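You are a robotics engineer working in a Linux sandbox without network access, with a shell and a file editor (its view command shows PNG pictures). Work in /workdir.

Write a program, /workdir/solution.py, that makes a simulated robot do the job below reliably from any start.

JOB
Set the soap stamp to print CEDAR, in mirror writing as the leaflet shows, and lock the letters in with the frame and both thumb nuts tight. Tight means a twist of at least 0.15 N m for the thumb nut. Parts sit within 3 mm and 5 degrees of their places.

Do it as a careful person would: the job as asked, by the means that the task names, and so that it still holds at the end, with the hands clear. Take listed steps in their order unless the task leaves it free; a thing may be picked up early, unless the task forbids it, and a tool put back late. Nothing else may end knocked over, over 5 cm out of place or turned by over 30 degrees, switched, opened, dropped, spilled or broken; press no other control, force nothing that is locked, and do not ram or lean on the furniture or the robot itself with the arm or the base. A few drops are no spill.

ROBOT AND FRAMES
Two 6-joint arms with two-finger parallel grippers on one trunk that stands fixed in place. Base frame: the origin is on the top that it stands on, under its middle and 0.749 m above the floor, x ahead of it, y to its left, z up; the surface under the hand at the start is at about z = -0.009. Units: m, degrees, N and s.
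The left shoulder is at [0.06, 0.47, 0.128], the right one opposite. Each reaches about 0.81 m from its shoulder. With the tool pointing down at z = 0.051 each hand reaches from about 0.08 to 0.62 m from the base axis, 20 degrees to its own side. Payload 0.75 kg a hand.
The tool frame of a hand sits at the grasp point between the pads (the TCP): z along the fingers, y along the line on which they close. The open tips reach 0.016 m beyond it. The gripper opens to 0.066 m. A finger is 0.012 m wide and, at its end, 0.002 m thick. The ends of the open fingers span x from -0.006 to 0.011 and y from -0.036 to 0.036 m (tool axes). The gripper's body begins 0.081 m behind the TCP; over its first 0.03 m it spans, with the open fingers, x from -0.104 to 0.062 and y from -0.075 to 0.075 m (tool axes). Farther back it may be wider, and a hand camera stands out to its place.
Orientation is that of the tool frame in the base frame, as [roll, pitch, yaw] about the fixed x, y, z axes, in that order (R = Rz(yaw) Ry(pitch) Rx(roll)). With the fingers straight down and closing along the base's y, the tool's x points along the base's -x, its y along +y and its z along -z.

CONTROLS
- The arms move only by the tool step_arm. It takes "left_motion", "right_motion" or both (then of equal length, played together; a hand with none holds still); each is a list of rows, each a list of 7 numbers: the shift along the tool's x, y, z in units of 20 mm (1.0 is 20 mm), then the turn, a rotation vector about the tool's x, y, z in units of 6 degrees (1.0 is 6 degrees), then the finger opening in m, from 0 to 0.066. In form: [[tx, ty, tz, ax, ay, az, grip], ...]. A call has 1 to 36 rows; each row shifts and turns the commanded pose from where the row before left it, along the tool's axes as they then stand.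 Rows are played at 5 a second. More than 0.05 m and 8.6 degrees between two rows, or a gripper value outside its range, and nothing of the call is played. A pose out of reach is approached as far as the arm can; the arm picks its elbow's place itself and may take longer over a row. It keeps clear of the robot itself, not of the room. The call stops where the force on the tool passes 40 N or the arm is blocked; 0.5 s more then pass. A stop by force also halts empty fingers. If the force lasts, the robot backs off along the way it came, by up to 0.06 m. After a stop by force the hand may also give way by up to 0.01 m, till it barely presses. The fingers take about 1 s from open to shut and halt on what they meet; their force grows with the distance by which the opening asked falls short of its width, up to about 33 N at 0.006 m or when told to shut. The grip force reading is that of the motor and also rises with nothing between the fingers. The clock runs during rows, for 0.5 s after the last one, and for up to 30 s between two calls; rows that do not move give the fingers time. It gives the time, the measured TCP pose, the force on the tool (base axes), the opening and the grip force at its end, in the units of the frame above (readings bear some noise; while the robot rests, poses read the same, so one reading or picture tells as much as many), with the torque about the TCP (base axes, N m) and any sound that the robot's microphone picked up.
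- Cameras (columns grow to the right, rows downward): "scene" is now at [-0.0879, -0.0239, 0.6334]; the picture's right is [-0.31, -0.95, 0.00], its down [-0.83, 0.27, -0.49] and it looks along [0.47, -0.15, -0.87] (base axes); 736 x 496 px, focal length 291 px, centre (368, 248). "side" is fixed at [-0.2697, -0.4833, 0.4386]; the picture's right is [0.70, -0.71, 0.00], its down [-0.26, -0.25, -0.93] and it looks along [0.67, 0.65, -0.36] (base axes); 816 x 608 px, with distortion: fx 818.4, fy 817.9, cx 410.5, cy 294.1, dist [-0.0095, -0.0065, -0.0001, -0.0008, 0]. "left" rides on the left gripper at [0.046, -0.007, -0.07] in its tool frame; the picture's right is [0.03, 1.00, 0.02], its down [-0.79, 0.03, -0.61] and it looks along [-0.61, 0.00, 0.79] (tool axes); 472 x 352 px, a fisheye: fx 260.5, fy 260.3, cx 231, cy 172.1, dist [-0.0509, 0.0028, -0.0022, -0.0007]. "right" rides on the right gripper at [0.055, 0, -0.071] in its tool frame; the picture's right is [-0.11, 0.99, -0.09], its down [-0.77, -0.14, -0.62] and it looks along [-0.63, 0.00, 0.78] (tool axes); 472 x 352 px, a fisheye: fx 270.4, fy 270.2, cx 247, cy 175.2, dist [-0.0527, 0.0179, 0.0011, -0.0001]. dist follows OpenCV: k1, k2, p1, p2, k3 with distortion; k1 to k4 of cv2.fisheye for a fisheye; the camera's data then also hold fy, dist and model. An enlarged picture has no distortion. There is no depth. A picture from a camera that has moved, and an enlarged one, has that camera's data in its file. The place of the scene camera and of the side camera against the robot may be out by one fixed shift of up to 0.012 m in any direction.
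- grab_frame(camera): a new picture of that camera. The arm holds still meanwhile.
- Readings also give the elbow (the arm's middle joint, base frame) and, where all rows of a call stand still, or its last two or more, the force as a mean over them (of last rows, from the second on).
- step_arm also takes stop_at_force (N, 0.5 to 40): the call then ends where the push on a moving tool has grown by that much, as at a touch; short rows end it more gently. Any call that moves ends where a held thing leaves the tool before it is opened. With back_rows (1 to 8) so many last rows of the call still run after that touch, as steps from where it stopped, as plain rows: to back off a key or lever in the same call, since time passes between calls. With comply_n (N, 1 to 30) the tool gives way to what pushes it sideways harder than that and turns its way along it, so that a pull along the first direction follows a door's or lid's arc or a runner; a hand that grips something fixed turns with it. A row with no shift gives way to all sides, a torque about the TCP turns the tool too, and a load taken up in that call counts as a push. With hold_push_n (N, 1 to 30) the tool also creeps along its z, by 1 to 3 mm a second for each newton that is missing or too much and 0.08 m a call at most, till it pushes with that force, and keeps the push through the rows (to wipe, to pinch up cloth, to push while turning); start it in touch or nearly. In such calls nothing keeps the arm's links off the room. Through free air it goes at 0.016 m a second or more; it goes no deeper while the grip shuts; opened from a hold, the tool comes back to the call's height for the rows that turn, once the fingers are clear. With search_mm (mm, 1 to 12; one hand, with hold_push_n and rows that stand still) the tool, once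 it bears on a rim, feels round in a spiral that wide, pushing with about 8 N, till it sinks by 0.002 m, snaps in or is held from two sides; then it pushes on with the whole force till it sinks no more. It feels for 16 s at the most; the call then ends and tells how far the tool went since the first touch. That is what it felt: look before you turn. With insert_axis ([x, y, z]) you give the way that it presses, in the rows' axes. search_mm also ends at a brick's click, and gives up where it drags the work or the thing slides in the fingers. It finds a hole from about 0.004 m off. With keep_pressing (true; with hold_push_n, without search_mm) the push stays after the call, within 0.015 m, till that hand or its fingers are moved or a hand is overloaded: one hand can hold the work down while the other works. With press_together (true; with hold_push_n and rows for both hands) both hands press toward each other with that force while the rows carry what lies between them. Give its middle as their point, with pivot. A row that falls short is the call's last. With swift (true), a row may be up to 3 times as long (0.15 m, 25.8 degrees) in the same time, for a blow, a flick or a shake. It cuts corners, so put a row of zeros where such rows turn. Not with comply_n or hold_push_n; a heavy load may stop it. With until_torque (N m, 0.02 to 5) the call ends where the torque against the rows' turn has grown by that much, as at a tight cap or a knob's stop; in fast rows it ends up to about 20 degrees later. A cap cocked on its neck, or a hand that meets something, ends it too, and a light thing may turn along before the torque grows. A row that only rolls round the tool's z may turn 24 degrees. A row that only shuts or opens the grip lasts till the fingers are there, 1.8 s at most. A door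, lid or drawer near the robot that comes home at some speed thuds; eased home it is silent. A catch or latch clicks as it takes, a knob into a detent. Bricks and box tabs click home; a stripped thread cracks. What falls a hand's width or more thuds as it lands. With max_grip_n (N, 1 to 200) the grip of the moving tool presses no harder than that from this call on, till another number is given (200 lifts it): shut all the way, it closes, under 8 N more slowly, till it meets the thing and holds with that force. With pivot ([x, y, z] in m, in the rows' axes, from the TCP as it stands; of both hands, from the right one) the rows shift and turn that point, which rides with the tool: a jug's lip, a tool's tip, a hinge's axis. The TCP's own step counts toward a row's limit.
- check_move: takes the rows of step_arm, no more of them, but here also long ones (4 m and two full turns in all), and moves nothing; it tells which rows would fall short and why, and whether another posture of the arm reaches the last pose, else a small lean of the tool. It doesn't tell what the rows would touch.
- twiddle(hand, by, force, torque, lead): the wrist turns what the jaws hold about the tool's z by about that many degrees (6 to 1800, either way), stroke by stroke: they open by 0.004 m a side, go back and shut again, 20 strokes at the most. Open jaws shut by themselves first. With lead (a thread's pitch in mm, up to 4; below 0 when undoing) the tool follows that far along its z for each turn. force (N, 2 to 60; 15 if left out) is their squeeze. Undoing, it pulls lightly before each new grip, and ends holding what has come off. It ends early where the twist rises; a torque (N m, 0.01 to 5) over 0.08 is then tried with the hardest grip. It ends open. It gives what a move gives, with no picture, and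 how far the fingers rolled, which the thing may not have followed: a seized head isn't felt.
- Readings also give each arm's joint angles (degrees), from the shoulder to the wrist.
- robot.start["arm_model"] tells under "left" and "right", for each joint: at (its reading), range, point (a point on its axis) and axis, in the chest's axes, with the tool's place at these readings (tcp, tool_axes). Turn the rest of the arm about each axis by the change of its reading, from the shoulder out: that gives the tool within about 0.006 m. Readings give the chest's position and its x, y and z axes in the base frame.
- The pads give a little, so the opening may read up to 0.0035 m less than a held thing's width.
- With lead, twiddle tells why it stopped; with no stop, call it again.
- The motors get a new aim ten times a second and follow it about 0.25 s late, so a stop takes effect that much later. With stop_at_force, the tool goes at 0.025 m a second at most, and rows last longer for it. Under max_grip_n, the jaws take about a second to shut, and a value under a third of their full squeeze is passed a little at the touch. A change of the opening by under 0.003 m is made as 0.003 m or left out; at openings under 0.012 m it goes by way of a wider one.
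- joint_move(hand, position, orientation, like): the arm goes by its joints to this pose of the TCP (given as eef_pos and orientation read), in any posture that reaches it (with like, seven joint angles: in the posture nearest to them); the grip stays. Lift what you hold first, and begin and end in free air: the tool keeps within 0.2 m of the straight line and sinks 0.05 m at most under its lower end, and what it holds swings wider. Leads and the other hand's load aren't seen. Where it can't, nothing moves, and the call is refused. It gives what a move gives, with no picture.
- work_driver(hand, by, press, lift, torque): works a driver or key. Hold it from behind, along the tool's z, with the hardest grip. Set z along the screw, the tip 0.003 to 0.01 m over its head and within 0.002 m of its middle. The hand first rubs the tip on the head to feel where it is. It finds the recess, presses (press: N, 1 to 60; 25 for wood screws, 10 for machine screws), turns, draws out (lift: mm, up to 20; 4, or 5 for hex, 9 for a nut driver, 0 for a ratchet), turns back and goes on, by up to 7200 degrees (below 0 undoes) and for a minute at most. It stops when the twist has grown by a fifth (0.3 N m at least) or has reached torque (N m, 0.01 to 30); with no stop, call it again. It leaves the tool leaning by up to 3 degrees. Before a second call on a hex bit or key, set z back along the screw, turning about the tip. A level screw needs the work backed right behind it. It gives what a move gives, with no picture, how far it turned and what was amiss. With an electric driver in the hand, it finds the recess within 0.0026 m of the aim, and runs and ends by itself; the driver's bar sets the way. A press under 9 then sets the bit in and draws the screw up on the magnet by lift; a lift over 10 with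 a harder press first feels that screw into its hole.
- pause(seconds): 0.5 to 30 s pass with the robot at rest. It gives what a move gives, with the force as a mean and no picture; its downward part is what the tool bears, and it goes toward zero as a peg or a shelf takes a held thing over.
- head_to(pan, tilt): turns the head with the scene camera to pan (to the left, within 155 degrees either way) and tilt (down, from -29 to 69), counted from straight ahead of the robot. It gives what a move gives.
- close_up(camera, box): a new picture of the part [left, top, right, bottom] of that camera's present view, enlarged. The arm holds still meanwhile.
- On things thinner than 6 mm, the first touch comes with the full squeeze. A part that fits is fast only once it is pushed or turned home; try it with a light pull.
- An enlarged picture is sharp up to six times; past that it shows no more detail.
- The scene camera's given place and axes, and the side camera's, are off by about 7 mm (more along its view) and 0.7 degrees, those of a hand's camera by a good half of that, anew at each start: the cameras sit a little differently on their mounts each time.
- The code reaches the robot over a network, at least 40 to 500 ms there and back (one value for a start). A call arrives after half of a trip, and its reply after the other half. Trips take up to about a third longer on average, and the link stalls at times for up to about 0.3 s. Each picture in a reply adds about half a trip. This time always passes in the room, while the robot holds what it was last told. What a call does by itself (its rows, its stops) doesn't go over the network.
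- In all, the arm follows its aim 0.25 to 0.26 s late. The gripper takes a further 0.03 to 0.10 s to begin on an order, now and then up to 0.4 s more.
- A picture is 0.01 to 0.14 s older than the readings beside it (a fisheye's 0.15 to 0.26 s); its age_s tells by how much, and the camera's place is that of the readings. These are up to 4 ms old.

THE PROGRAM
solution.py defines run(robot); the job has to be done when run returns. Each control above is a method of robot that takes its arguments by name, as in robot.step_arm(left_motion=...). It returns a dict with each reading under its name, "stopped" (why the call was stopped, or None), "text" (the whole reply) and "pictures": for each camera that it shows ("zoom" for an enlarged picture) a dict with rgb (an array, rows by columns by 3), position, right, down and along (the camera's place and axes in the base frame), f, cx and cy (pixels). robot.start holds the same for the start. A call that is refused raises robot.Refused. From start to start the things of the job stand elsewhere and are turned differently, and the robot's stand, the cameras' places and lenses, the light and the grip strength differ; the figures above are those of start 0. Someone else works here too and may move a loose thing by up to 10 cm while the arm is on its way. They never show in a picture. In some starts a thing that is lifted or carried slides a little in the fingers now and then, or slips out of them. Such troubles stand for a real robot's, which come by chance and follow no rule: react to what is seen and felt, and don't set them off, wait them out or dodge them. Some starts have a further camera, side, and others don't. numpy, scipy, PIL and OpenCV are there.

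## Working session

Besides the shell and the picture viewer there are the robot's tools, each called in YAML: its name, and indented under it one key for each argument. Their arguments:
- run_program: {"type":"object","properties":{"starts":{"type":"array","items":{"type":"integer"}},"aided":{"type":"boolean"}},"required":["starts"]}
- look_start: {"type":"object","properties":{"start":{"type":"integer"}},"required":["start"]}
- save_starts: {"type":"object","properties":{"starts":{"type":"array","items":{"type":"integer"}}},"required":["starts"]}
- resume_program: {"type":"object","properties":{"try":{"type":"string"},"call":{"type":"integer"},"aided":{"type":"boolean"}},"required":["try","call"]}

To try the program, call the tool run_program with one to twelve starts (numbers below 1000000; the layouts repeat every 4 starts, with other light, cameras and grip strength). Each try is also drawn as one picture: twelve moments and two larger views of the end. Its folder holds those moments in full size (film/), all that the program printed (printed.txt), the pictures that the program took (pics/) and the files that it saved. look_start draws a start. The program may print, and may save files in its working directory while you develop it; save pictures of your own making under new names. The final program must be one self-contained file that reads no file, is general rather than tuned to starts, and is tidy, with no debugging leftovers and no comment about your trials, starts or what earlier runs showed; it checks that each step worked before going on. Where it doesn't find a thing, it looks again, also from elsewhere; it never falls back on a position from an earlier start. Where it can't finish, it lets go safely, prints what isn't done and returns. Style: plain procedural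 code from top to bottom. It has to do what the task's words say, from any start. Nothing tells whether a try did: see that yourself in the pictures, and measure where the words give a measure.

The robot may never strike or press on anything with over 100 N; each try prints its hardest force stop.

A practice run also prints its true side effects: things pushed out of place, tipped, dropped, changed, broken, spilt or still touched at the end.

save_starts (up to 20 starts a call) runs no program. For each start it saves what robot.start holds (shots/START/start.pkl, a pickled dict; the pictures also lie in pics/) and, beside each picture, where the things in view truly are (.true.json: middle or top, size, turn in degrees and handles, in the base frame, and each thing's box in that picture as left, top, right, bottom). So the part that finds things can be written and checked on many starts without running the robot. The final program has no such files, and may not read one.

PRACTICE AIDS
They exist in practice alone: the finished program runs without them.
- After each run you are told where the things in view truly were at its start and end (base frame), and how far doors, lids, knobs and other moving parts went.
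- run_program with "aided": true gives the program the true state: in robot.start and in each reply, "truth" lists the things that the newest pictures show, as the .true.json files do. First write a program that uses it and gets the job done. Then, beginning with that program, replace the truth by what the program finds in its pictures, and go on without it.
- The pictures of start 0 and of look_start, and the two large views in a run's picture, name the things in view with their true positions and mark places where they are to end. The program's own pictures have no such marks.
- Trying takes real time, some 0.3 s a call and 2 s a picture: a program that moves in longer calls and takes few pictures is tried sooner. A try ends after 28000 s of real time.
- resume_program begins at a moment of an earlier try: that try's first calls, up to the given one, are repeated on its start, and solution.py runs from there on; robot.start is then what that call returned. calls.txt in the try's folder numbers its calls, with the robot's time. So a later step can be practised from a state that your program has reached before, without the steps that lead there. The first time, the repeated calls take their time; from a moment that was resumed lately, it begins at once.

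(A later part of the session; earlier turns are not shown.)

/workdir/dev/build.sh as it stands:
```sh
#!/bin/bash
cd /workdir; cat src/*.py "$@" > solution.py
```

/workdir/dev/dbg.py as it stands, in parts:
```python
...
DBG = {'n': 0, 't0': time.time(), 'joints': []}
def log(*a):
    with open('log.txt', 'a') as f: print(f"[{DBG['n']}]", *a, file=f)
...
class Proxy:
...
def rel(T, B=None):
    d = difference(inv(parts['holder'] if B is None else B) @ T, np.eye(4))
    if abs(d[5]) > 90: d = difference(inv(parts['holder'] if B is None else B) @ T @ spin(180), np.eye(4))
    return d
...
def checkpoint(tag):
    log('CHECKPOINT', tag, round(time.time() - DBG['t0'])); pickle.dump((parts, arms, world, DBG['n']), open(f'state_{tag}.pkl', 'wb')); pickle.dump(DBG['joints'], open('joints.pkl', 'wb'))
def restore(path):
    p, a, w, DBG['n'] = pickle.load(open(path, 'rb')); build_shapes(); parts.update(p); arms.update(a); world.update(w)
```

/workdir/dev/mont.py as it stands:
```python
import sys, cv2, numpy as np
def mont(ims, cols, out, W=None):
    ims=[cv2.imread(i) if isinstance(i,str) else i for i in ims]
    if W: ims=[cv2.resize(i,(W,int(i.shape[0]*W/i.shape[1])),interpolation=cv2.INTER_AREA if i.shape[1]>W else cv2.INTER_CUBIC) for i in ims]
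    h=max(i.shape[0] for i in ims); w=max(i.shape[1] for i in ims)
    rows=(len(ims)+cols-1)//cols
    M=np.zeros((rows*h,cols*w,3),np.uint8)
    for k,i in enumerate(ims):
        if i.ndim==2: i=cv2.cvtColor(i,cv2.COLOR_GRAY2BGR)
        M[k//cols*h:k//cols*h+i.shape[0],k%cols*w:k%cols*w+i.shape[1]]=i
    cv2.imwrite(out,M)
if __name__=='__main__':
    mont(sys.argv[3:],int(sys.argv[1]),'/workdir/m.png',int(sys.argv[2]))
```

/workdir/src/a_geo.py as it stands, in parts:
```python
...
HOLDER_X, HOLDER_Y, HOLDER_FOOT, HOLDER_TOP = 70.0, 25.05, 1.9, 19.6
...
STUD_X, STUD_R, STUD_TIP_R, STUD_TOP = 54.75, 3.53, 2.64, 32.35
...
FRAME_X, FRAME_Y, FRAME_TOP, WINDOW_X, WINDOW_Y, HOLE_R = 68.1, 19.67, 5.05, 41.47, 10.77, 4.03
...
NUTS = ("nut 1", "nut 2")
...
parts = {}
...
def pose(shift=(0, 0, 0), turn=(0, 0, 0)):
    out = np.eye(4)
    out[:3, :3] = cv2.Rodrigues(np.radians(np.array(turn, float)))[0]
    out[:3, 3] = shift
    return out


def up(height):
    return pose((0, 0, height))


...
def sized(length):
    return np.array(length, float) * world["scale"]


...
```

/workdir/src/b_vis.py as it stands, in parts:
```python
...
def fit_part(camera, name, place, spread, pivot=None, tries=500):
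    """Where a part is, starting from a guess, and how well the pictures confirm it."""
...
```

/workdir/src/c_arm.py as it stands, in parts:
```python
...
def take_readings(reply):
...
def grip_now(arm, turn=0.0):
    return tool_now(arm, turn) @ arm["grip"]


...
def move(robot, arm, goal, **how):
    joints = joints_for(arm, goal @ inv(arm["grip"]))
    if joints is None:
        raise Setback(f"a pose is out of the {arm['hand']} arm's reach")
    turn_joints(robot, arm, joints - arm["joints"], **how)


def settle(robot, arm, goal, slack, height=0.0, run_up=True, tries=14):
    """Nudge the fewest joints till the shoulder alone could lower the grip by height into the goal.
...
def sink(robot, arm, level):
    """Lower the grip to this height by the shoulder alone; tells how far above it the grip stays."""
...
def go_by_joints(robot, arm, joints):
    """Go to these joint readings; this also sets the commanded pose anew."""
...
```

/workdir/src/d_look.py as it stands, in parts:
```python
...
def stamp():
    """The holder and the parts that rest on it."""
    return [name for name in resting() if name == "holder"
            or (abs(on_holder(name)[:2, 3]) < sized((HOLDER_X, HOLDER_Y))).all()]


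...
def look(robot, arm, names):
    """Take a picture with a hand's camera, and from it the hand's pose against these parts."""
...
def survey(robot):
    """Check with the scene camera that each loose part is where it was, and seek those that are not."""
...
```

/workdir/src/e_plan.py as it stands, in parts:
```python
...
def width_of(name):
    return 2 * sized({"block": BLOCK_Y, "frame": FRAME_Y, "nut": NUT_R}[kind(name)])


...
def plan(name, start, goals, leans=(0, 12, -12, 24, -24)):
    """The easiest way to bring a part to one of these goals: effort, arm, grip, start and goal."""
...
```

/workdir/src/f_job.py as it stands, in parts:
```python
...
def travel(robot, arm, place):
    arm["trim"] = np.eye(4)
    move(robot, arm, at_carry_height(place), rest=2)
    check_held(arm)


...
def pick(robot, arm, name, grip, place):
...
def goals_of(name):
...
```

```bash
cd /workdir
sed -n '1,62p' runs/011_start0/log.txt | cut -c1-170; echo ...; sed -n '/CHECKPOINT frame/,$p' runs/011_start0/log.txt | cut -c1-170
```

```text
[11] move [-0.93 -0.34 -0.05 -0.2  -0.66  0.03] droop [ 0.    0.91  0.77  0.12 -0.35 -0.03]
[13] move [-0.36  0.67 -4.42 -0.42 -0.   -0.01] droop [ 0.08  0.74  0.5  -0.08 -0.03  0.12]
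[15] move [ 1.72  1.38  3.11 -0.26  0.43  0.24] droop [ 0.07  0.75  0.82  0.02 -0.1  -0.04]
[17] move [ 3.16  3.75  0.88 -0.1   0.39 -0.28] droop [-0.    1.1   0.47 -0.18  0.12  0.08]
[20] move [-1.27 -2.59 -0.28  0.5  -0.41  0.16] droop [-0.05  1.13  0.43 -0.12 -0.29  0.05]
[22] move [-0.89  0.15 -2.74  0.1  -0.5   0.16] droop [-0.05  0.95  0.38 -0.04 -0.32  0.11]
[24] move [ 0.79 -2.74  2.67  0.87  0.18 -0.25] droop [-0.03  1.    0.56 -0.24 -0.12  0.01]
[26] move [-2.9  -1.1   0.97  0.37 -0.34  0.35] droop [ 0.07  0.96  0.74 -0.03 -0.43  0.28]
[28] ready 1.164785268444671 ['holder', 'frame', 'nut 1', 'nut 2', 'C', 'E', 'D', 'A', 'R', 'T', 'L', 'M'] 63.32009744644165
[28] CHECKPOINT C 63
[30] PLAN C 0.76 right lean 0 heading -107
[31] move [-0.73  1.26  1.22 -0.34  0.16  0.36] droop [-0.07  0.82  0.79 -0.02 -0.21 -0.27]
[32] look C 0.91 trim [ 0.63  0.44 -0.75  0.24  0.07  0.11]
[32]    refit C 0.98 [142.91  90.72   0.    89.14]
[33] move [ 0.08 -2.24  0.18 -0.07  0.05 -0.09] droop [-0.01  0.97  0.53 -0.03 -0.15 -0.14]
[34] look C 0.95 trim [ 0.02 -0.11 -0.12  0.3   0.07  0.22]
[34]    refit C 0.98 [142.91  90.74   0.    89.06]
[35] move [-0.13 -1.    1.24 -0.28  0.16  0.1 ] droop [ 0.03  0.88  0.53 -0.06 -0.23 -0.21]
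[36] settle 1 calls 0.48 [ 0.16  0.39  0.36  0.29 -0.04 -0.32]
[37] fingers 0 gap 22.9 22.5
[38] move [ 1.24  1.92 -1.66  0.68 -0.31 -0.08] droop [ 0.03  1.01  0.47 -0.03  0.12  0.12]
[39] move [-0.82  1.52 -1.63  0.4  -0.01  0.37] droop [-0.02  1.12  0.49 -0.11  0.2  -0.11]
[40] move [ 0.67  0.27 -0.71 -0.14 -0.1  -0.14] droop [-0.03  1.05  0.67 -0.02  0.03 -0.06]
[41] move [ 0.15 -0.18 -0.4   0.01 -0.54 -0.23] droop [ 0.    1.33  0.32 -0.06  0.38  0.09]
[42]    grip [-1.55 -0.14 -0.74 -0.87 -0.1   0.54]
[42] look holder 0.9 trim [-0.41 -0.76 -1.48  0.26 -0.32  0.14] held 0.9 [33.23 -0.33 55.24 -0.63 -0.31  0.44]
[43] move [-1.34  0.79 -2.92 -0.1  -0.   -0.07] droop [-0.06  1.57  0.22 -0.01  0.25  0.06]
[46] settle 3 calls 0.23 [ 0.28  0.35 -0.38  0.1  -0.2   0.19]
[47] move [-1.94  0.59  2.71 -0.06  0.52 -0.23] droop [-0.02  1.5   0.25  0.13  0.22  0.07]
[48] settle 1 calls 0.75 [ 0.96 -0.17  0.06 -0.19 -0.12 -0.22]
[49] move [-1.86  0.96  0.59  0.35  0.5   0.03] droop [ 0.02  1.48  0.28 -0.    0.26  0.18]
[50] settle 1 calls 0.43 [-0.17  0.65  0.39  0.22  0.1  -0.01]
[51]    grip [-1.15  0.13 -0.22 -0.02 -0.29 -0.08]
[51] look holder 0.82 trim [-0.79 -0.99 -0.6   0.34 -0.22  0.24] held 0.89 [35.28  0.43 30.44  0.94 -0.03 -0.54]
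[52] settle 1 calls 0.81 [-1.96 -0.19  6.62  0.24  0.81  0.01]
[55] sink 3 -1.31 [34.98 -0.7  19.19  0.04 -0.17  0.08] [-1.2, -1.7, 1.2]
[56]    grip [-1.01 -0.13  0.44 -0.41  0.61 -0.13]
[56] look holder 0.89 trim [-0.52 -1.24 -0.38  0.35 -0.11  0.14] held 0.91 [35.37 -0.72 20.08 -0.46  0.71 -0.06]
[61] settle 5 calls 0.39 [-1.06  0.21  4.35 -0.2   0.41  0.04]
[62] sink 1 0.39 [37.8  -0.07 13.44 -0.27 -0.04  0.05] [-0.6, -2.4, 2.4]
[63] fingers 31.7 gap 31.7 0.1
[64] move [ 1.46 -1.2  -1.77 -0.21 -0.32 -0.02] droop [0.06 1.2  0.71 0.04 0.07 0.23]
[65] move [ 0.25  0.53 -0.28  0.1  -0.02  0.48] droop [ 0.05  1.18  0.77 -0.02  0.02 -0.03]
[66] move [ 0.62 -0.71 -0.55 -0.21 -0.17 -0.08] droop [ 0.01  1.2   0.79  0.09  0.09 -0.02]
[67] look holder 0.94 trim [-0.45 -0.65 -0.93  0.33 -0.23  0.15]
[67]    refit C 0.87 [37.9   0.03 13.05  0.46]
[68] move [ 0.43  1.2   3.7   0.34  0.25 -0.03] droop [ 0.04  1.    0.74 -0.08  0.18  0.07]
[69] CHECKPOINT E 132
[71] PLAN E 0.83 left lean 0 heading 73
[72] move [-0.57 -2.07  1.55 -0.46  0.08 -0.13] droop [ 0.01  1.07  0.37 -0.11 -0.08 -0.03]
[73] look E 0.92 trim [-0.91 -0.96 -1.89  0.23 -0.18 -0.3 ]
[73]    refit E 0.97 [-202.44   30.02    0.     10.16]
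[74] move [-1.15 -0.49  1.1  -0.28  0.07 -0.04] droop [ 0.09  1.01  0.33 -0.16 -0.12  0.06]
[75] look E 0.93 trim [-1.53 -0.77 -1.18  0.21 -0.1  -0.39]
[75]    refit E 0.97 [-202.44   30.03    0.     10.17]
[76] move [ 0.03 -0.18  0.69  0.04  0.23  0.03] droop [ 0.01  0.95  0.33 -0.03 -0.12 -0.07]
[77] settle 1 calls 0.31 [ 0.09 -0.27  0.16  0.23  0.1   0.04]
[78] fingers 0 gap 22.9 22.0
[79] move [ 2.04  2.64 -1.21  0.5  -0.51  0.05] droop [ 0.06  0.96  0.46 -0.12  0.1   0.03]
[80] move [ 0.42  2.83 -1.23  0.45  0.05  0.  ] droop [ 0.07  0.91  0.68  0.05  0.13 -0.04]
[81] move [ 0.74  0.35 -0.65 -0.09  0.   -0.14] droop [ 0.05  0.83  0.85  0.02 -0.01 -0.19]
[82] move [-0.73 -0.21 -1.38 -0.05  0.5   0.16] droop [ 0.1   0.99  0.74 -0.14  0.17 -0.02]
...
[217] CHECKPOINT frame 396
[219] PLAN frame 7.62 left lean 0 heading 73
[220] move [-1.29 -1.54 -1.66 -0.53  0.4  -0.06] droop [ 0.01  1.03  0.81 -0.12 -0.35 -0.01]
[221] look frame 0.95 trim [-1.76 -0.07 -0.32 -0.28  0.22  0.02]
[221]    refit frame 0.96 [-4.62 97.33  7.37 17.5 ]
[222] move [-0.87 -0.59  0.37  0.03 -0.01  0.02] droop [ 0.01  1.22  0.46 -0.11 -0.12  0.05]
[223] look frame 0.95 trim [-2.69 -0.2  -0.08 -0.21 -0.2  -0.02]
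[223]    refit frame 0.95 [-4.62 97.33  7.37 17.5 ]
[224] move [-0.79  1.24 -0.14 -0.06  0.11 -0.04] droop [ 0.09  1.14  0.63 -0.11 -0.28  0.11]
[229] settle 5 calls 0.88 [-0.72 -0.88  0.04  0.24  0.04 -0.05]
[230] fingers 0 gap 45.9 22.6
[231] move [ 1.16  1.   -5.33  0.23 -0.57 -0.08] droop [-0.07  1.59  0.31 -0.05  0.18 -0.19]
[232] move [ 0.87  1.31 -1.94  0.35 -0.39  0.15] droop [-0.02  1.7   0.3  -0.01  0.36 -0.09]
[233] move [ 1.12 -0.96 -1.71 -0.15 -0.16  0.05] droop [-0.05  1.65  0.59 -0.13  0.16 -0.1 ]
[234] move [-4.58 -0.73  3.62 -0.26  0.85  0.23] droop [0.02 1.64 0.24 0.09 0.1  0.05]
[235]    grip [ 0.71 -0.09 -0.35 -0.09 -0.34  0.11]
[235] look holder 0.9 trim [-0.58  0.34  0.85 -0.2   0.43 -0.17] held 0.95 [ 3.8   0.08 61.97  0.   -0.84  0.17]
[236] move [ 0.75 -0.69  0.54 -0.23  0.23  0.11] droop [-0.04  1.4   0.46  0.08 -0.13  0.05]
[237]    grip [ 0.76 -0.1  -0.39 -0.05 -0.28  0.09]
[237] look holder 0.86 trim [-1.03  0.25  0.82 -0.06  0.28 -0.21] held 0.95 [-1.08  0.38 53.79  0.29 -0.1   0.05]
[251] settle 14 calls 1.17 [-0.22 -0.08  4.67 -0.16  0.07  0.01]
[253] sink 2 0.27 [-0.06  0.05 43.66  0.01  0.08  0.01] [0.1, -0.4, 3.6]
[254]    grip [ 0.7  -0.11 -0.43 -0.37 -0.32  0.09]
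[254] look holder 0.87 trim [-1.38  0.21  1.31  0.04  0.18 -0.18] held 0.97 [ 0.08 -0.2  44.11  0.39  0.24  0.04]
[255] settle 1 calls 0.68 [-0.22 -0.68  5.26 -0.81 -0.07  0.15]
[256] sink 1 -0.42 [-0.92 -0.7  32.6  -0.24  0.92  0.06] [-5.3, 11.7, -0.7]
[257]    grip [ 1.35 -0.09 -0.22 -0.57 -0.18  0.06]
[257] look holder 0.82 trim [-1.55  0.13  1.15 -0.43  0.05 -0.28] held 0.97 [-1.34 -0.75 32.63  0.22  0.38 -0.07]
[258] settle 1 calls 0.85 [ 0.08 -0.8  -0.34 -0.39 -0.21 -0.04]
[259]    grip [ 0.85 -0.11 -0.02  1.71 -0.04 -0.02]
[259] look holder 0.84 trim [-2.01  0.35  1.23 -0.35 -0.03 -0.28] held 1.0 [ 0.27  0.33 27.43 -1.85  0.17 -0.12]
[260] fingers 54.8 gap 54.9 0.0
[261] move [ 1.69  2.22 -2.54  0.44 -0.49 -0.05] droop [-0.06  1.28  0.06 -0.02  0.31  0.06]
[262] move [ 0.06  1.66 -1.74  0.52 -0.43 -0.35] droop [ 0.03  1.48 -0.09  0.03  0.62 -0.09]
[263] move [-0.03 -2.17 -0.34 -0.28  0.16 -0.08] droop [-0.05  1.53 -0.13 -0.02  0.45 -0.2 ]
[264] look holder 0.97 trim [-1.04  0.19  0.26 -0.62  0.07 -0.11]
[264]    refit frame 1.0 [ 1.04  0.56 22.83 -0.06]
[264]    refit C 0.88 [37.42 -0.03 13.05 -0.16]
[264]    refit E 0.99 [18.57 -0.11 13.05 -0.35]
[264]    refit D 0.93 [ 0.15  0.02 13.05 -0.29]
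[264]    refit A 0.88 [-19.05  -0.    13.05   0.08]
[264]    refit R 0.91 [-38.04  -0.32  13.05  -0.11]
[265] move [ 1.43  2.96 -0.83  0.28 -0.16 -0.18] droop [ 0.01  1.32  0.22  0.03  0.4  -0.25]
[266] CHECKPOINT nuts 477
```

View /workdir/runs/011_start0/film.png

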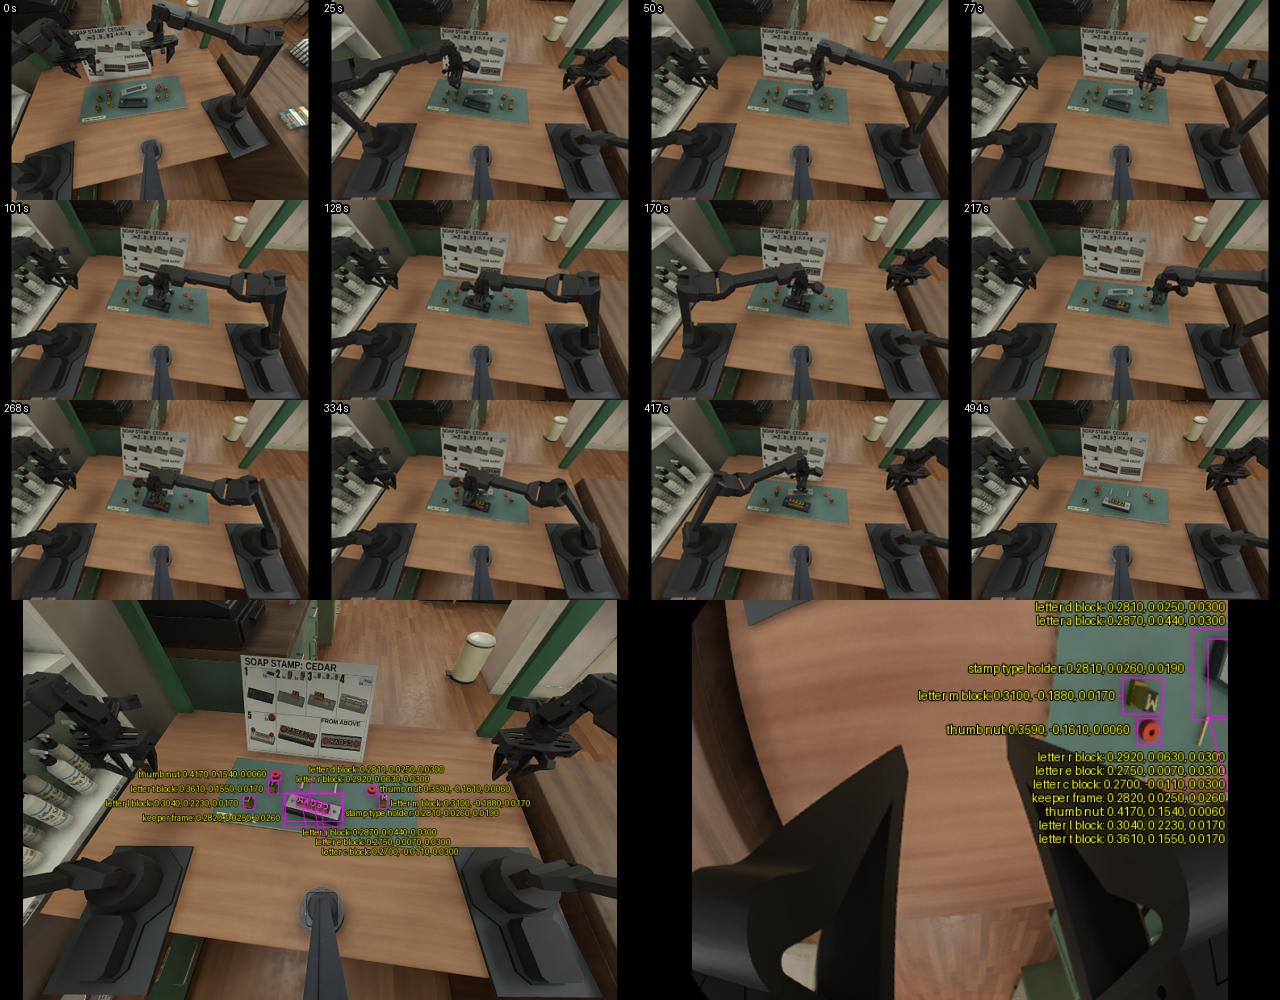

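```bash
cd /workdir && R=runs/011_start0; python dev/mont.py 4 400 $R/v0034.jpg $R/v0042.jpg $R/v0056.jpg $(ls $R/v02[01]*.jpg | head -3) $R/v0237.jpg $R/v0257.jpg $R/v0264.jpg
cat > dev/e7.py <<'E'
def run(robot):
    robot = Proxy(robot); restore('/workdir/runs/011_start0/state_nuts.pkl'); take_readings(robot.start)
    name = min(NUTS, key=lambda n: parts[n][1, 3])
    survey(robot)
    cost, arm, grip, start, goal = plan(name, parts[name], goals_of(name)[:1], (0,))
    pick(robot, arm, name, grip, start)
    travel(robot, arm, goal)
    look(robot, arm, stamp())
    move(robot, arm, up(6) @ goal, pace=8.0)
    look(robot, arm, stamp())
    settle(robot, arm, goal, [0.4, 0.4, 1.6, 1, 1, 3], 3.5)
    sink(robot, arm, sized(STUD_TOP - 1.5))
    look(robot, arm, stamp())
    checkpoint('on')
    sink(robot, arm, sized(STUD_TOP - 4))
    look(robot, arm, stamp())
    for i in range(3):
        q = arm['joints']
        r = take_readings(robot.twiddle(hand=arm['hand'], by=(30, 30, 200)[i], lead=1.5, force=15, torque=0.25))
        log('twiddle', arm['joints'] - q, r['time'], arm['gap'], rel(grip_now(arm)), [k for k in r if not k.startswith(('left', 'right'))])
        arm['held'] = None; parts[name] = grip_now(arm)
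        cam = look(robot, arm, [n for n in stamp() if n != name])
        P, s = fit_part(cam, name, parts[name], [1, 1, 2, 1, 1, 0]); log('nut', s, rel(P))
        if i < 2:
            go_by_joints(robot, arm, arm['joints']*[1, 1, 1, 1, 1, 0] + q*[0, 0, 0, 0, 0, 1]); log('back', rel(grip_now(arm)), arm['gap'])
E
dev/build.sh dev/dbg.py dev/e7.py
```

```text
(no output)
```

View /workdir/m.png

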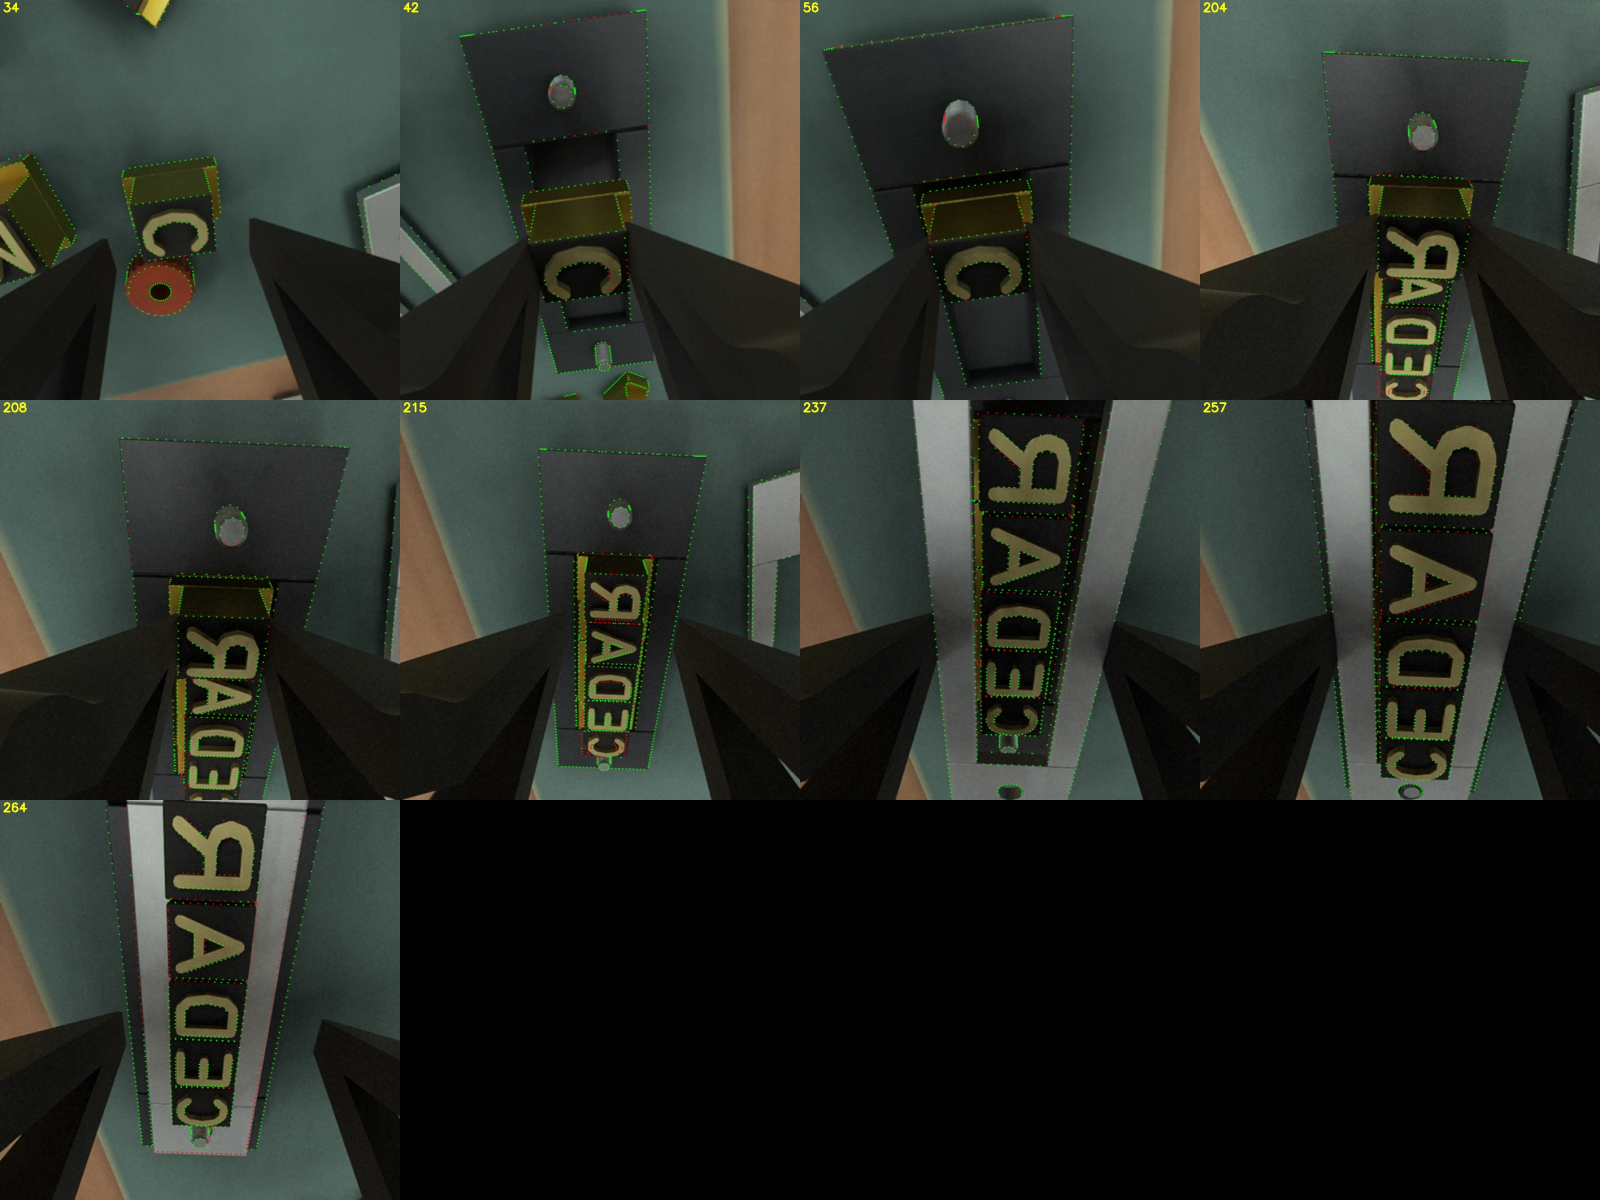

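resume_program:
  try: "011_start0"
  call: 266

```text
start 0: the program ran to its end; ended at 595 s after 46 calls; force stops 0; side effects: wj stamp nut1 is still touched; wj stamp c is still touched; picture: runs/012_start0/film.png
truly, at the start (base frame, m): stamp type holder middle [0.281, 0.026, 0.019], turned -107.0 degrees; letter r block middle [0.31, 0.158, 0.017], turned -57.0 degrees; letter a block middle [0.265, -0.122, 0.017], turned 119.0 degrees; letter d block middle [0.256, -0.176, 0.017], turned 78.0 degrees; letter e block middle [0.37, 0.213, 0.017], turned 83.0 degrees; letter c block middle [0.327, -0.139, 0.017], turned 162.0 degrees; keeper frame middle [0.377, 0.002, 0.01], turned 91.0 degrees; thumb nut middle [0.417, 0.154, 0.006], turned 110.0 degrees; thumb nut middle [0.359, -0.161, 0.006], turned -36.0 degrees; letter t block middle [0.361, 0.155, 0.017], turned -99.0 degrees; letter l block middle [0.304, 0.223, 0.017], turned -98.0 degrees; letter m block middle [0.31, -0.188, 0.017], turned -99.0 degrees; soap stamp kit board middle [0.332, 0.015, -0.001], turned -99.0 degrees; leaflet middle [0.606, 0.051, 0.124], turned -98.0 degrees
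truly, at the end (base frame, m): stamp type holder middle [0.281, 0.026, 0.019], turned -107.0 degrees; letter r block middle [0.292, 0.064, 0.03], turned -107.0 degrees; letter a block middle [0.287, 0.046, 0.03], turned -107.0 degrees; letter d block middle [0.282, 0.028, 0.03], turned -107.0 degrees; letter e block middle [0.276, 0.01, 0.03], turned -108.0 degrees; letter c block middle [0.271, -0.008, 0.03], turned -108.0 degrees; keeper frame middle [0.282, 0.026, 0.026], turned 73.0 degrees; thumb nut middle [0.417, 0.154, 0.006], turned 110.0 degrees; thumb nut middle [0.263, -0.035, 0.043], turned 139.0 degrees; soap stamp kit board middle [0.332, 0.015, -0.001], turned -99.0 degrees; letter m block middle [0.31, -0.188, 0.017], turned -99.0 degrees; letter t block middle [0.361, 0.155, 0.017], turned -99.0 degrees; letter l block middle [0.304, 0.223, 0.017], turned -98.0 degrees; leaflet middle [0.606, 0.051, 0.124], turned -98.0 degrees
```

```bash
cd /workdir; R=runs/012_start0; cut -c1-420 $R/log.txt; python dev/mont.py 4 400 $(ls $R/v*.jpg | tail -8)
```

```text
[268] PLAN nut 2 0.2 right lean 0 heading -107
[269] move [-0.53  2.3   0.47  0.25  0.1  -0.12] droop [-0.02  1.21  0.28  0.02 -0.04  0.04]
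[270] look nut 2 0.93 trim [-0.92  1.2  -0.61 -0.03  0.15  0.22]
[270]    refit nut 2 0.91 [154.65 127.06   0.    47.06]
[271] move [ 0.09  0.55  1.38  0.3  -0.06 -0.23] droop [ 0.    1.09  0.3  -0.08 -0.09  0.24]
[272] look nut 2 0.9 trim [-1.65  1.14  0.05 -0.09  0.1   0.45]
[272]    refit nut 2 0.87 [154.66 127.05   0.    47.06]
[273] move [-0.09  0.13  1.17  0.11 -0.09  0.17] droop [ 0.04  1.02  0.29 -0.15 -0.04  0.21]
[274] settle 1 calls 0.66 [-0.44  0.38  0.57 -0.   -0.03  0.32]
[275] fingers 0 gap 26.5 22.4
[276] move [-0.34 -1.79 -0.6  -0.51  0.04  0.1 ] droop [ 0.01  1.01  0.3   0.02  0.11 -0.07]
[277] move [ 1.61 -0.66 -0.44 -0.48 -0.33 -0.12] droop [-0.04  1.13  0.16 -0.08  0.43 -0.  ]
[278] move [-0.46 -0.6   0.54 -0.18  0.02 -0.1 ] droop [-0.01  1.13  0.1  -0.04  0.58  0.12]
[279] move [-1.52  0.36 -1.08  0.2  -0.    0.27] droop [ 0.03  1.32 -0.1  -0.15  0.58  0.04]
[280]    grip [ 0.47  0.01 -0.21 -0.4  -0.05  1.41]
[280] look holder 0.87 trim [-0.34 -1.47 -0.32  0.55 -0.11  0.2 ] held 0.87 [64.01  0.47 56.25 -0.25  0.51  1.88]
[281] move [-1.13  0.17 -0.65  0.12  0.62  0.02] droop [ 0.04  1.21  0.17 -0.18  0.23  0.05]
[282]    grip [ 0.6   0.18 -0.4   0.43 -0.89  1.93]
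[282] look holder 0.81 trim [-0.39 -1.39 -0.35  0.51 -0.04  0.21] held 0.89 [62.86  0.25 42.8   0.89 -0.3   0.54]
[296] settle 14 calls 1.66 [ 0.27 -0.25  2.44  0.01  0.38  0.03]
[299] sink 3 1.62 [64.   -0.04 37.55 -0.15 -0.07  0.04] [-5.0, -12.0, 5.6]
[300]    grip [ 1.11  0.1  -0.14 -0.04 -1.02  2.27]
[300] look holder 0.76 trim [-0.42 -1.5  -0.16  0.54 -0.2   0.37] held 0.9 [64.64 -0.06 38.   -0.47 -0.12  0.53]
[300] CHECKPOINT on 481
[303] sink 3 2.83 [63.68  0.01 35.85 -0.52 -0.46  0.63] [-2.3, -6.3, 17.1]
[304]    grip [ 1.8  -0.02  2.02 -0.35 -0.56 -0.11]
[304] look holder 0.76 trim [-0.51 -1.64 -0.28  0.5  -0.19  0.26] held 0.89 [64.57 -0.15 37.88 -0.84 -0.03 -1.86]
[305] twiddle None ['fingers rolled: 30.0', 'strokes: 1']
[305] twiddle [-0.11  1.24  0.15 -0.1  -0.28 30.3 ] 565.8 41.2 [ 66.    -0.17  26.78  -0.82  -1.16 -32.25] ['stopped', 'text', 'time', 'chest position', 'chest axes', 'head pan, tilt', 'fingers rolled', 'strokes', 'pictures']
[306] look holder 0.72 trim [-0.57 -2.1   1.02  0.36  0.24  0.91]
[306] nut 0.28378378378378377 [ 66.38  -0.06  27.65   1.14   0.58 -32.25]
[307] back [66.59  0.71 27.22 -1.22 -1.37 -1.17] 41.2
[308] twiddle None ['fingers rolled: 30.0', 'strokes: 1']
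[308] twiddle [ 0.07 -0.04  0.04  0.1   0.15 30.  ] 574.3 41.0 [ 66.89  -1.43  27.42  -1.17  -1.63 -31.12] ['stopped', 'text', 'time', 'chest position', 'chest axes', 'head pan, tilt', 'fingers rolled', 'strokes', 'pictures']
[309] look holder 0.72 trim [-0.34 -1.88  1.08  0.34  0.34  0.92]
[309] nut 0.34782608695652173 [ 66.33   0.3   26.7    1.98  -0.28 -31.13]
[310] back [66.97  0.01 27.45 -1.4  -1.57 -1.52] 41.0
[311] twiddle the twist at the wrist rose to the torque asked for ['fingers rolled: 61.0', 'strokes: 2', 'stopped: the twist at the wrist rose to the torque asked for']
[311] twiddle [-0.15 -0.15 -0.55  0.12  2.44 57.6 ] 593.9 39.1 [ 71.98  -1.8   31.69  -0.42  -3.52 -59.29] ['stopped', 'text', 'time', 'chest position', 'chest axes', 'head pan, tilt', 'fingers rolled', 'strokes', 'pictures']
[312] look holder 0.74 trim [-0.31 -1.78 -0.71 -0.01 -0.44 -0.05]
[312] nut 0.3333333333333333 [ 68.69  -1.87  28.64  -0.67  -1.7  -59.28]
```

View /workdir/m.png

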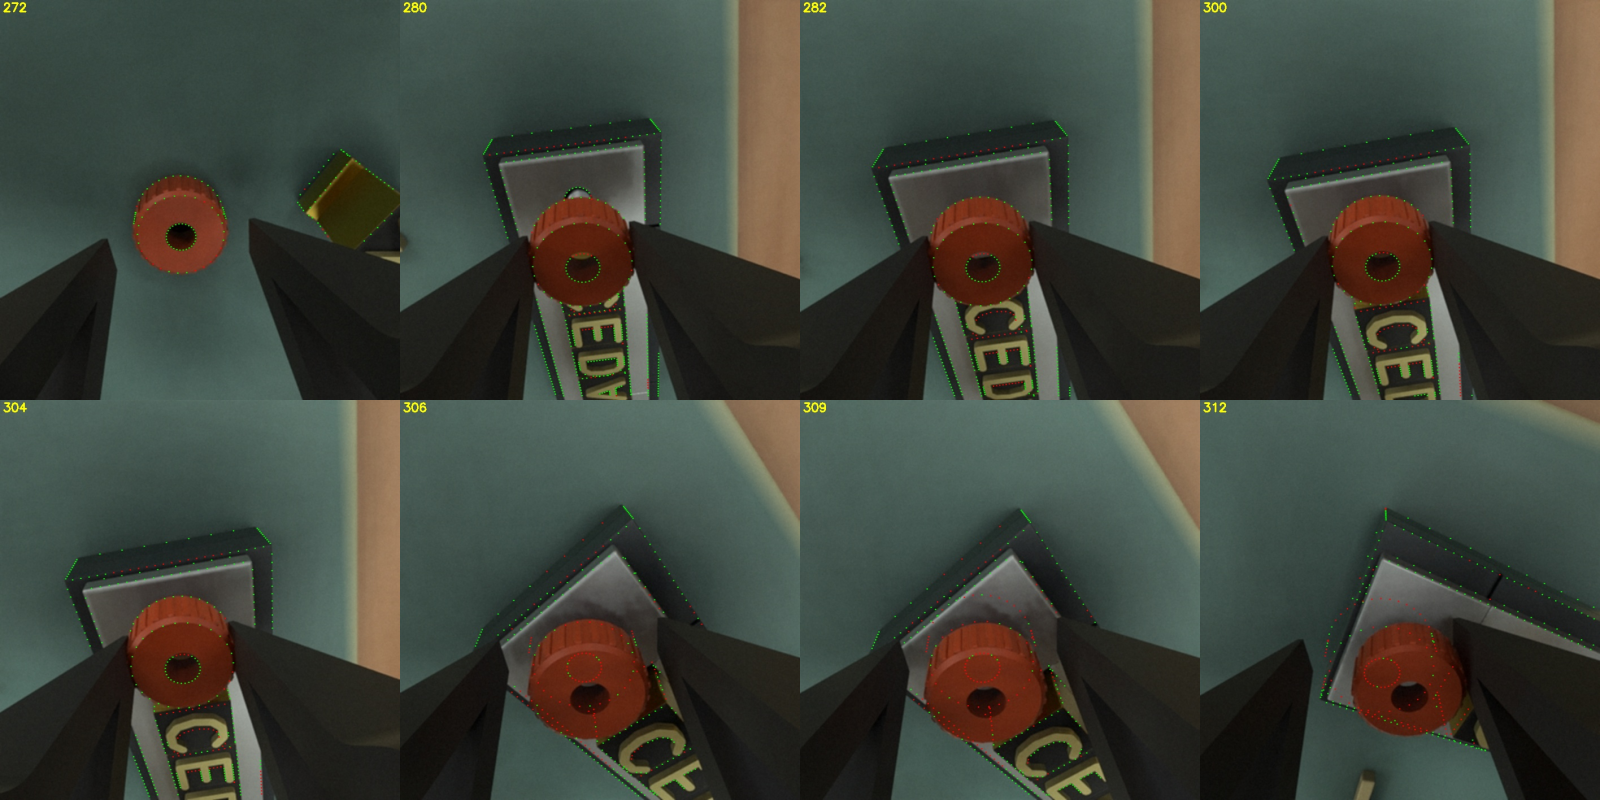

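```bash
cd /workdir && head -2 runs/012_start0/calls.txt; tail -2 runs/012_start0/calls.txt
cat > dev/e7.py <<'E'
def run(robot):
    robot = Proxy(robot); restore('/workdir/runs/011_start0/state_nuts.pkl'); take_readings(robot.start)
    name = min(NUTS, key=lambda n: parts[n][1, 3])
    cost, arm, grip, start, goal = plan(name, parts[name], goals_of(name)[:1], (0,))
    pick(robot, arm, name, grip, start)
    travel(robot, arm, goal)
    look(robot, arm, stamp())
    move(robot, arm, up(6) @ goal, pace=8.0)
    look(robot, arm, stamp())
    settle(robot, arm, goal, [0.5, 0.5, 1.6, 1, 1, 3], 3.5)
    sink(robot, arm, sized(STUD_TOP))
    def see():
        cam = look(robot, arm, [n for n in stamp() if n != name])
        P, s = fit_part(cam, name, parts[name], [.5, .5, 1, 1, 1, 0]); log('NUT', round(s, 2), rel(P), round(time.time() - DBG['t0'])); parts[name] = P
    def tw(by):
        q = arm['joints']
        r = take_readings(robot.twiddle(hand=arm['hand'], by=by, lead=1.5, force=15, torque=0.22))
        log('twiddle', arm['joints'] - q, r['time'], arm['gap'], rel(grip_now(arm)))
        return r
    def back(by):
        r = take_readings(robot.step_arm(**{arm['hand'] + '_motion': [[0, 0, 0, 0, 0, -by / 18, arm['gap'] / 1000]] * 3}))
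        log('back', r['time'], rel(grip_now(arm)))
    parts[name] = goal; arm['held'] = None; arm['grip'] = pose((-0.5, 0, 0)) @ grip
    tw(28); see()
    for i in range(7):
        back(56); tw(56)
    back(56); see()
    o = (width_of(name) + 7) / 1000
    for k in range(3):
        rows = ([[0]*6 + [0]] + [[0]*5 + [56/18, 0]] * 3 + [[0]*6 + [0]] + [[0]*6 + [o]] + [[0]*5 + [-56/18, o]] * 3) * 4
        r = take_readings(robot.step_arm(**{arm['hand'] + '_motion': rows}, max_grip_n=15))
        log('own', r['time'], rel(grip_now(arm))); see()
E
dev/build.sh dev/dbg.py dev/e7.py
```

```text
1 1.9 s joint_move
2 4.0 s joint_move
311 593.9 s twiddle
312 594.2 s close_up
```

resume_program:
  try: "011_start0"
  call: 266

```text
start 0: the program ran to its end; ended at 644 s after 45 calls; force stops 0; side effects: the hand isn't clear of wj stamp nut1; picture: runs/013_start0/film.png
truly, at the start (base frame, m): stamp type holder middle [0.281, 0.026, 0.019], turned -107.0 degrees; letter r block middle [0.31, 0.158, 0.017], turned -57.0 degrees; letter a block middle [0.265, -0.122, 0.017], turned 119.0 degrees; letter d block middle [0.256, -0.176, 0.017], turned 78.0 degrees; letter e block middle [0.37, 0.213, 0.017], turned 83.0 degrees; letter c block middle [0.327, -0.139, 0.017], turned 162.0 degrees; keeper frame middle [0.377, 0.002, 0.01], turned 91.0 degrees; thumb nut middle [0.417, 0.154, 0.006], turned 110.0 degrees; thumb nut middle [0.359, -0.161, 0.006], turned -36.0 degrees; letter t block middle [0.361, 0.155, 0.017], turned -99.0 degrees; letter l block middle [0.304, 0.223, 0.017], turned -98.0 degrees; letter m block middle [0.31, -0.188, 0.017], turned -99.0 degrees; soap stamp kit board middle [0.332, 0.015, -0.001], turned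 -99.0 degrees; leaflet middle [0.606, 0.051, 0.124], turned -98.0 degrees
truly, at the end (base frame, m): stamp type holder middle [0.281, 0.026, 0.019], turned -107.0 degrees; letter r block middle [0.292, 0.063, 0.03], turned -107.0 degrees; letter a block middle [0.287, 0.044, 0.03], turned -107.0 degrees; letter d block middle [0.281, 0.026, 0.03], turned -107.0 degrees; letter e block middle [0.276, 0.008, 0.03], turned -107.0 degrees; letter c block middle [0.27, -0.01, 0.03], turned -107.0 degrees; keeper frame middle [0.282, 0.026, 0.026], turned 73.0 degrees; thumb nut middle [0.417, 0.154, 0.006], turned 110.0 degrees; thumb nut middle [0.262, -0.036, 0.04], turned -92.0 degrees; soap stamp kit board middle [0.332, 0.015, -0.001], turned -99.0 degrees; letter m block middle [0.31, -0.188, 0.017], turned -99.0 degrees; letter t block middle [0.361, 0.155, 0.017], turned -99.0 degrees; letter l block middle [0.304, 0.223, 0.017], turned -98.0 degrees; leaflet middle [0.606, 0.051, 0.124], turned -98.0 degrees
```

```bash
cd /workdir; R=runs/013_start0; cut -c1-220 $R/log.txt | grep -v "move\|fingers rolled: 56" | tail -n +8; python dev/mont.py 4 400 $(ls $R/v*.jpg | tail -4)
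```

```text
[279]    grip [-0.26  0.05  1.07 -0.03 -0.42  2.21]
[279] look holder 0.82 trim [-0.32 -1.58 -0.71  0.37 -0.09  0.14] held 0.83 [64.91 -1.21 56.59  0.21 -0.24  2.37]
[281]    grip [-0.17  0.1   1.15  0.18 -0.57  2.82]
[281] look holder 0.82 trim [-0.23 -1.77 -0.39  0.77  0.01  0.27] held 0.9 [61.44 -0.05 45.05 -0.27  0.8   0.6 ]
[286] settle 5 calls 0.68 [-0.27 -0.09  2.41  0.08  0.09  0.31]
[287] sink 1 0.12 [63.64  0.35 37.81 -0.05 -0.19  0.21] [-3.6, -11.0, -1.0]
[288] twiddle None ['fingers rolled: 28.0', 'strokes: 1']
[288] twiddle [-0.14  0.18 -0.28  0.28  0.33 27.71] 538.5 41.0 [ 63.34   0.41  36.53  -0.53   0.05 -30.54]
[289] look holder 0.9 trim [ 0.02 -1.73  0.23  0.45  0.28  0.46]
[289] NUT 0.92 [64.25  0.06 37.59 -0.93 -0.05  0.  ] 55
[290] back 540.8 [63.96  0.6  36.83 -0.74 -0.35 25.21]
[291] twiddle [ 0.11  0.02 -0.01 -0.09 -0.02 55.81] 548.2 41.0 [ 63.88   0.12  36.73  -0.37  -0.63 -30.46]
[292] back 549.7 [63.26  0.05 36.48 -0.63 -0.28 25.34]
[293] twiddle [-0.08  0.02 -0.01  0.11 -0.01 55.51] 557.1 41.6 [ 63.29   0.35  36.33  -0.49  -0.55 -30.28]
[294] back 558.6 [62.94  0.21 36.31 -0.69 -0.18 25.25]
[295] twiddle [-0.04  0.01  0.13  0.   -0.09 55.59] 565.8 41.8 [ 63.43   0.53  35.61  -0.48  -0.52 -30.38]
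[296] back 567.4 [63.7   0.46 35.4  -0.72 -0.27 25.02]
[297] twiddle [ 0.03  0.03 -0.04 -0.02  0.03 55.51] 574.7 41.8 [ 63.66   0.33  35.32  -0.45  -0.58 -30.45]
[298] back 576.3 [63.83  0.32 35.03 -0.71 -0.33 25.06]
[299] twiddle [ 0.03  0.01  0.03 -0.08 -0.08 55.51] 583.7 41.8 [ 63.79   0.43  34.81  -0.37  -0.56 -30.4 ]
[300] back 585.2 [63.42  0.44 34.79 -0.6  -0.24 25.21]
[301] twiddle [ 0.04  0.06  0.    0.02  0.04 55.61] 593.2 41.6 [ 63.71   0.08  34.29  -0.38  -0.58 -30.37]
[302] back 594.8 [63.59  0.08 34.25 -0.64 -0.29 25.21]
[303] twiddle [ 0.    0.02 -0.02 -0.01 -0.02 55.59] 602.2 41.0 [ 63.52   0.16  34.17  -0.39  -0.53 -30.37]
[304] back 603.7 [63.25  0.11 34.14 -0.6  -0.21 25.23]
[305] look holder 0.79 trim [-0.48 -0.98 -0.07 -0.37 -0.11  0.49]
[305] NUT 0.85 [63.66  0.04 36.41 -0.   -0.56 -0.01] 131
[306] own 617.0 [64.58 -0.85 32.65 -0.39 -1.4  25.41]
[307] look holder 0.82 trim [-0.2  -0.72  0.2  -0.65 -0.01  0.52]
[307] NUT 0.92 [63.64  0.17 35.71  0.59 -0.68 -0.01] 147
[308] own 630.3 [63.47 -0.34 32.99 -0.39 -1.5  25.32]
[309] look holder 0.78 trim [-0.48 -0.8   0.24 -0.71  0.01  0.49]
[309] NUT 0.89 [63.83  0.1  35.1   0.22 -1.14 -0.  ] 162
[310] own 643.5 [64.05 -0.88 32.63 -0.32 -1.67 25.4 ]
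[311] look holder 0.79 trim [-0.4  -0.63  0.33 -0.73  0.01  0.5 ]
[311] NUT 0.92 [63.67  0.11 34.22  0.47 -0.88 -0.01] 178
```

```bash
cd /workdir
cat > dev/e7.py <<'E'
def run(robot):
    robot = Proxy(robot); restore('/workdir/runs/011_start0/state_nuts.pkl'); take_readings(robot.start)
    name = min(NUTS, key=lambda n: parts[n][1, 3])
    cost, arm, grip, start, goal = plan(name, parts[name], goals_of(name)[:1], (0,))
    pick(robot, arm, name, grip, start)
    travel(robot, arm, goal)
    look(robot, arm, stamp())
    move(robot, arm, up(6) @ goal, pace=8.0)
    look(robot, arm, stamp())
    settle(robot, arm, goal, [0.5, 0.5, 1.6, 1, 1, 3], 3.5)
    sink(robot, arm, sized(STUD_TOP))
    def see():
        cam = look(robot, arm, [n for n in stamp() if n != name])
        P, s = fit_part(cam, name, parts[name], [.3, .3, 1, .3, .3, 0]); log('NUT', round(s, 2), rel(P), round(time.time() - DBG['t0'])); parts[name] = P
        return P[2, 3] - sized(HOLDER_TOP + FRAME_TOP)
    def tw(by, torque=0.22):
        q = arm['joints']
        r = take_readings(robot.twiddle(hand=arm['hand'], by=by, lead=1.2, force=15, torque=torque))
        log('twiddle', arm['joints'] - q, r['time'], arm['gap'], rel(grip_now(arm)))
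        return r
    def back(by):
        r = take_readings(robot.step_arm(**{arm['hand'] + '_motion': [[0, 0, 0, 0, 0, -by / 18, arm['gap'] / 1000]] * 3}))
    parts[name] = goal; arm['held'] = None; arm['grip'] = pose((-0.5, 0, 0)) @ grip
    tw(28); back(56); gap = see()
    o = (width_of(name) + 6) / 1000
    while gap > 0.8:
        n = int(min(4, (gap - 0.6) / 0.19))
        rows = ([[0]*6 + [0]] + [[0, 0, 0.06/20, 0, 0, 56/18, 0]] * 3 + [[0]*6 + [o]] + [[0]*5 + [-56/18, o]] * 3) * n
        r = take_readings(robot.step_arm(**{arm['hand'] + '_motion': rows}, max_grip_n=8, until_torque=0.15))
        log('own', n, r['time'], rel(grip_now(arm)), r['right_torque']); gap = see()
    checkpoint('near')
    for i in range(8):
        r = tw(56); back(r['fingers rolled']); see()
        if r['stopped']: break
    for torque in (0.22, 0.3):
        r = tw(20, torque); back(r['fingers rolled']); see()
E
dev/build.sh dev/dbg.py dev/e7.py
```

```text
(no output)
```

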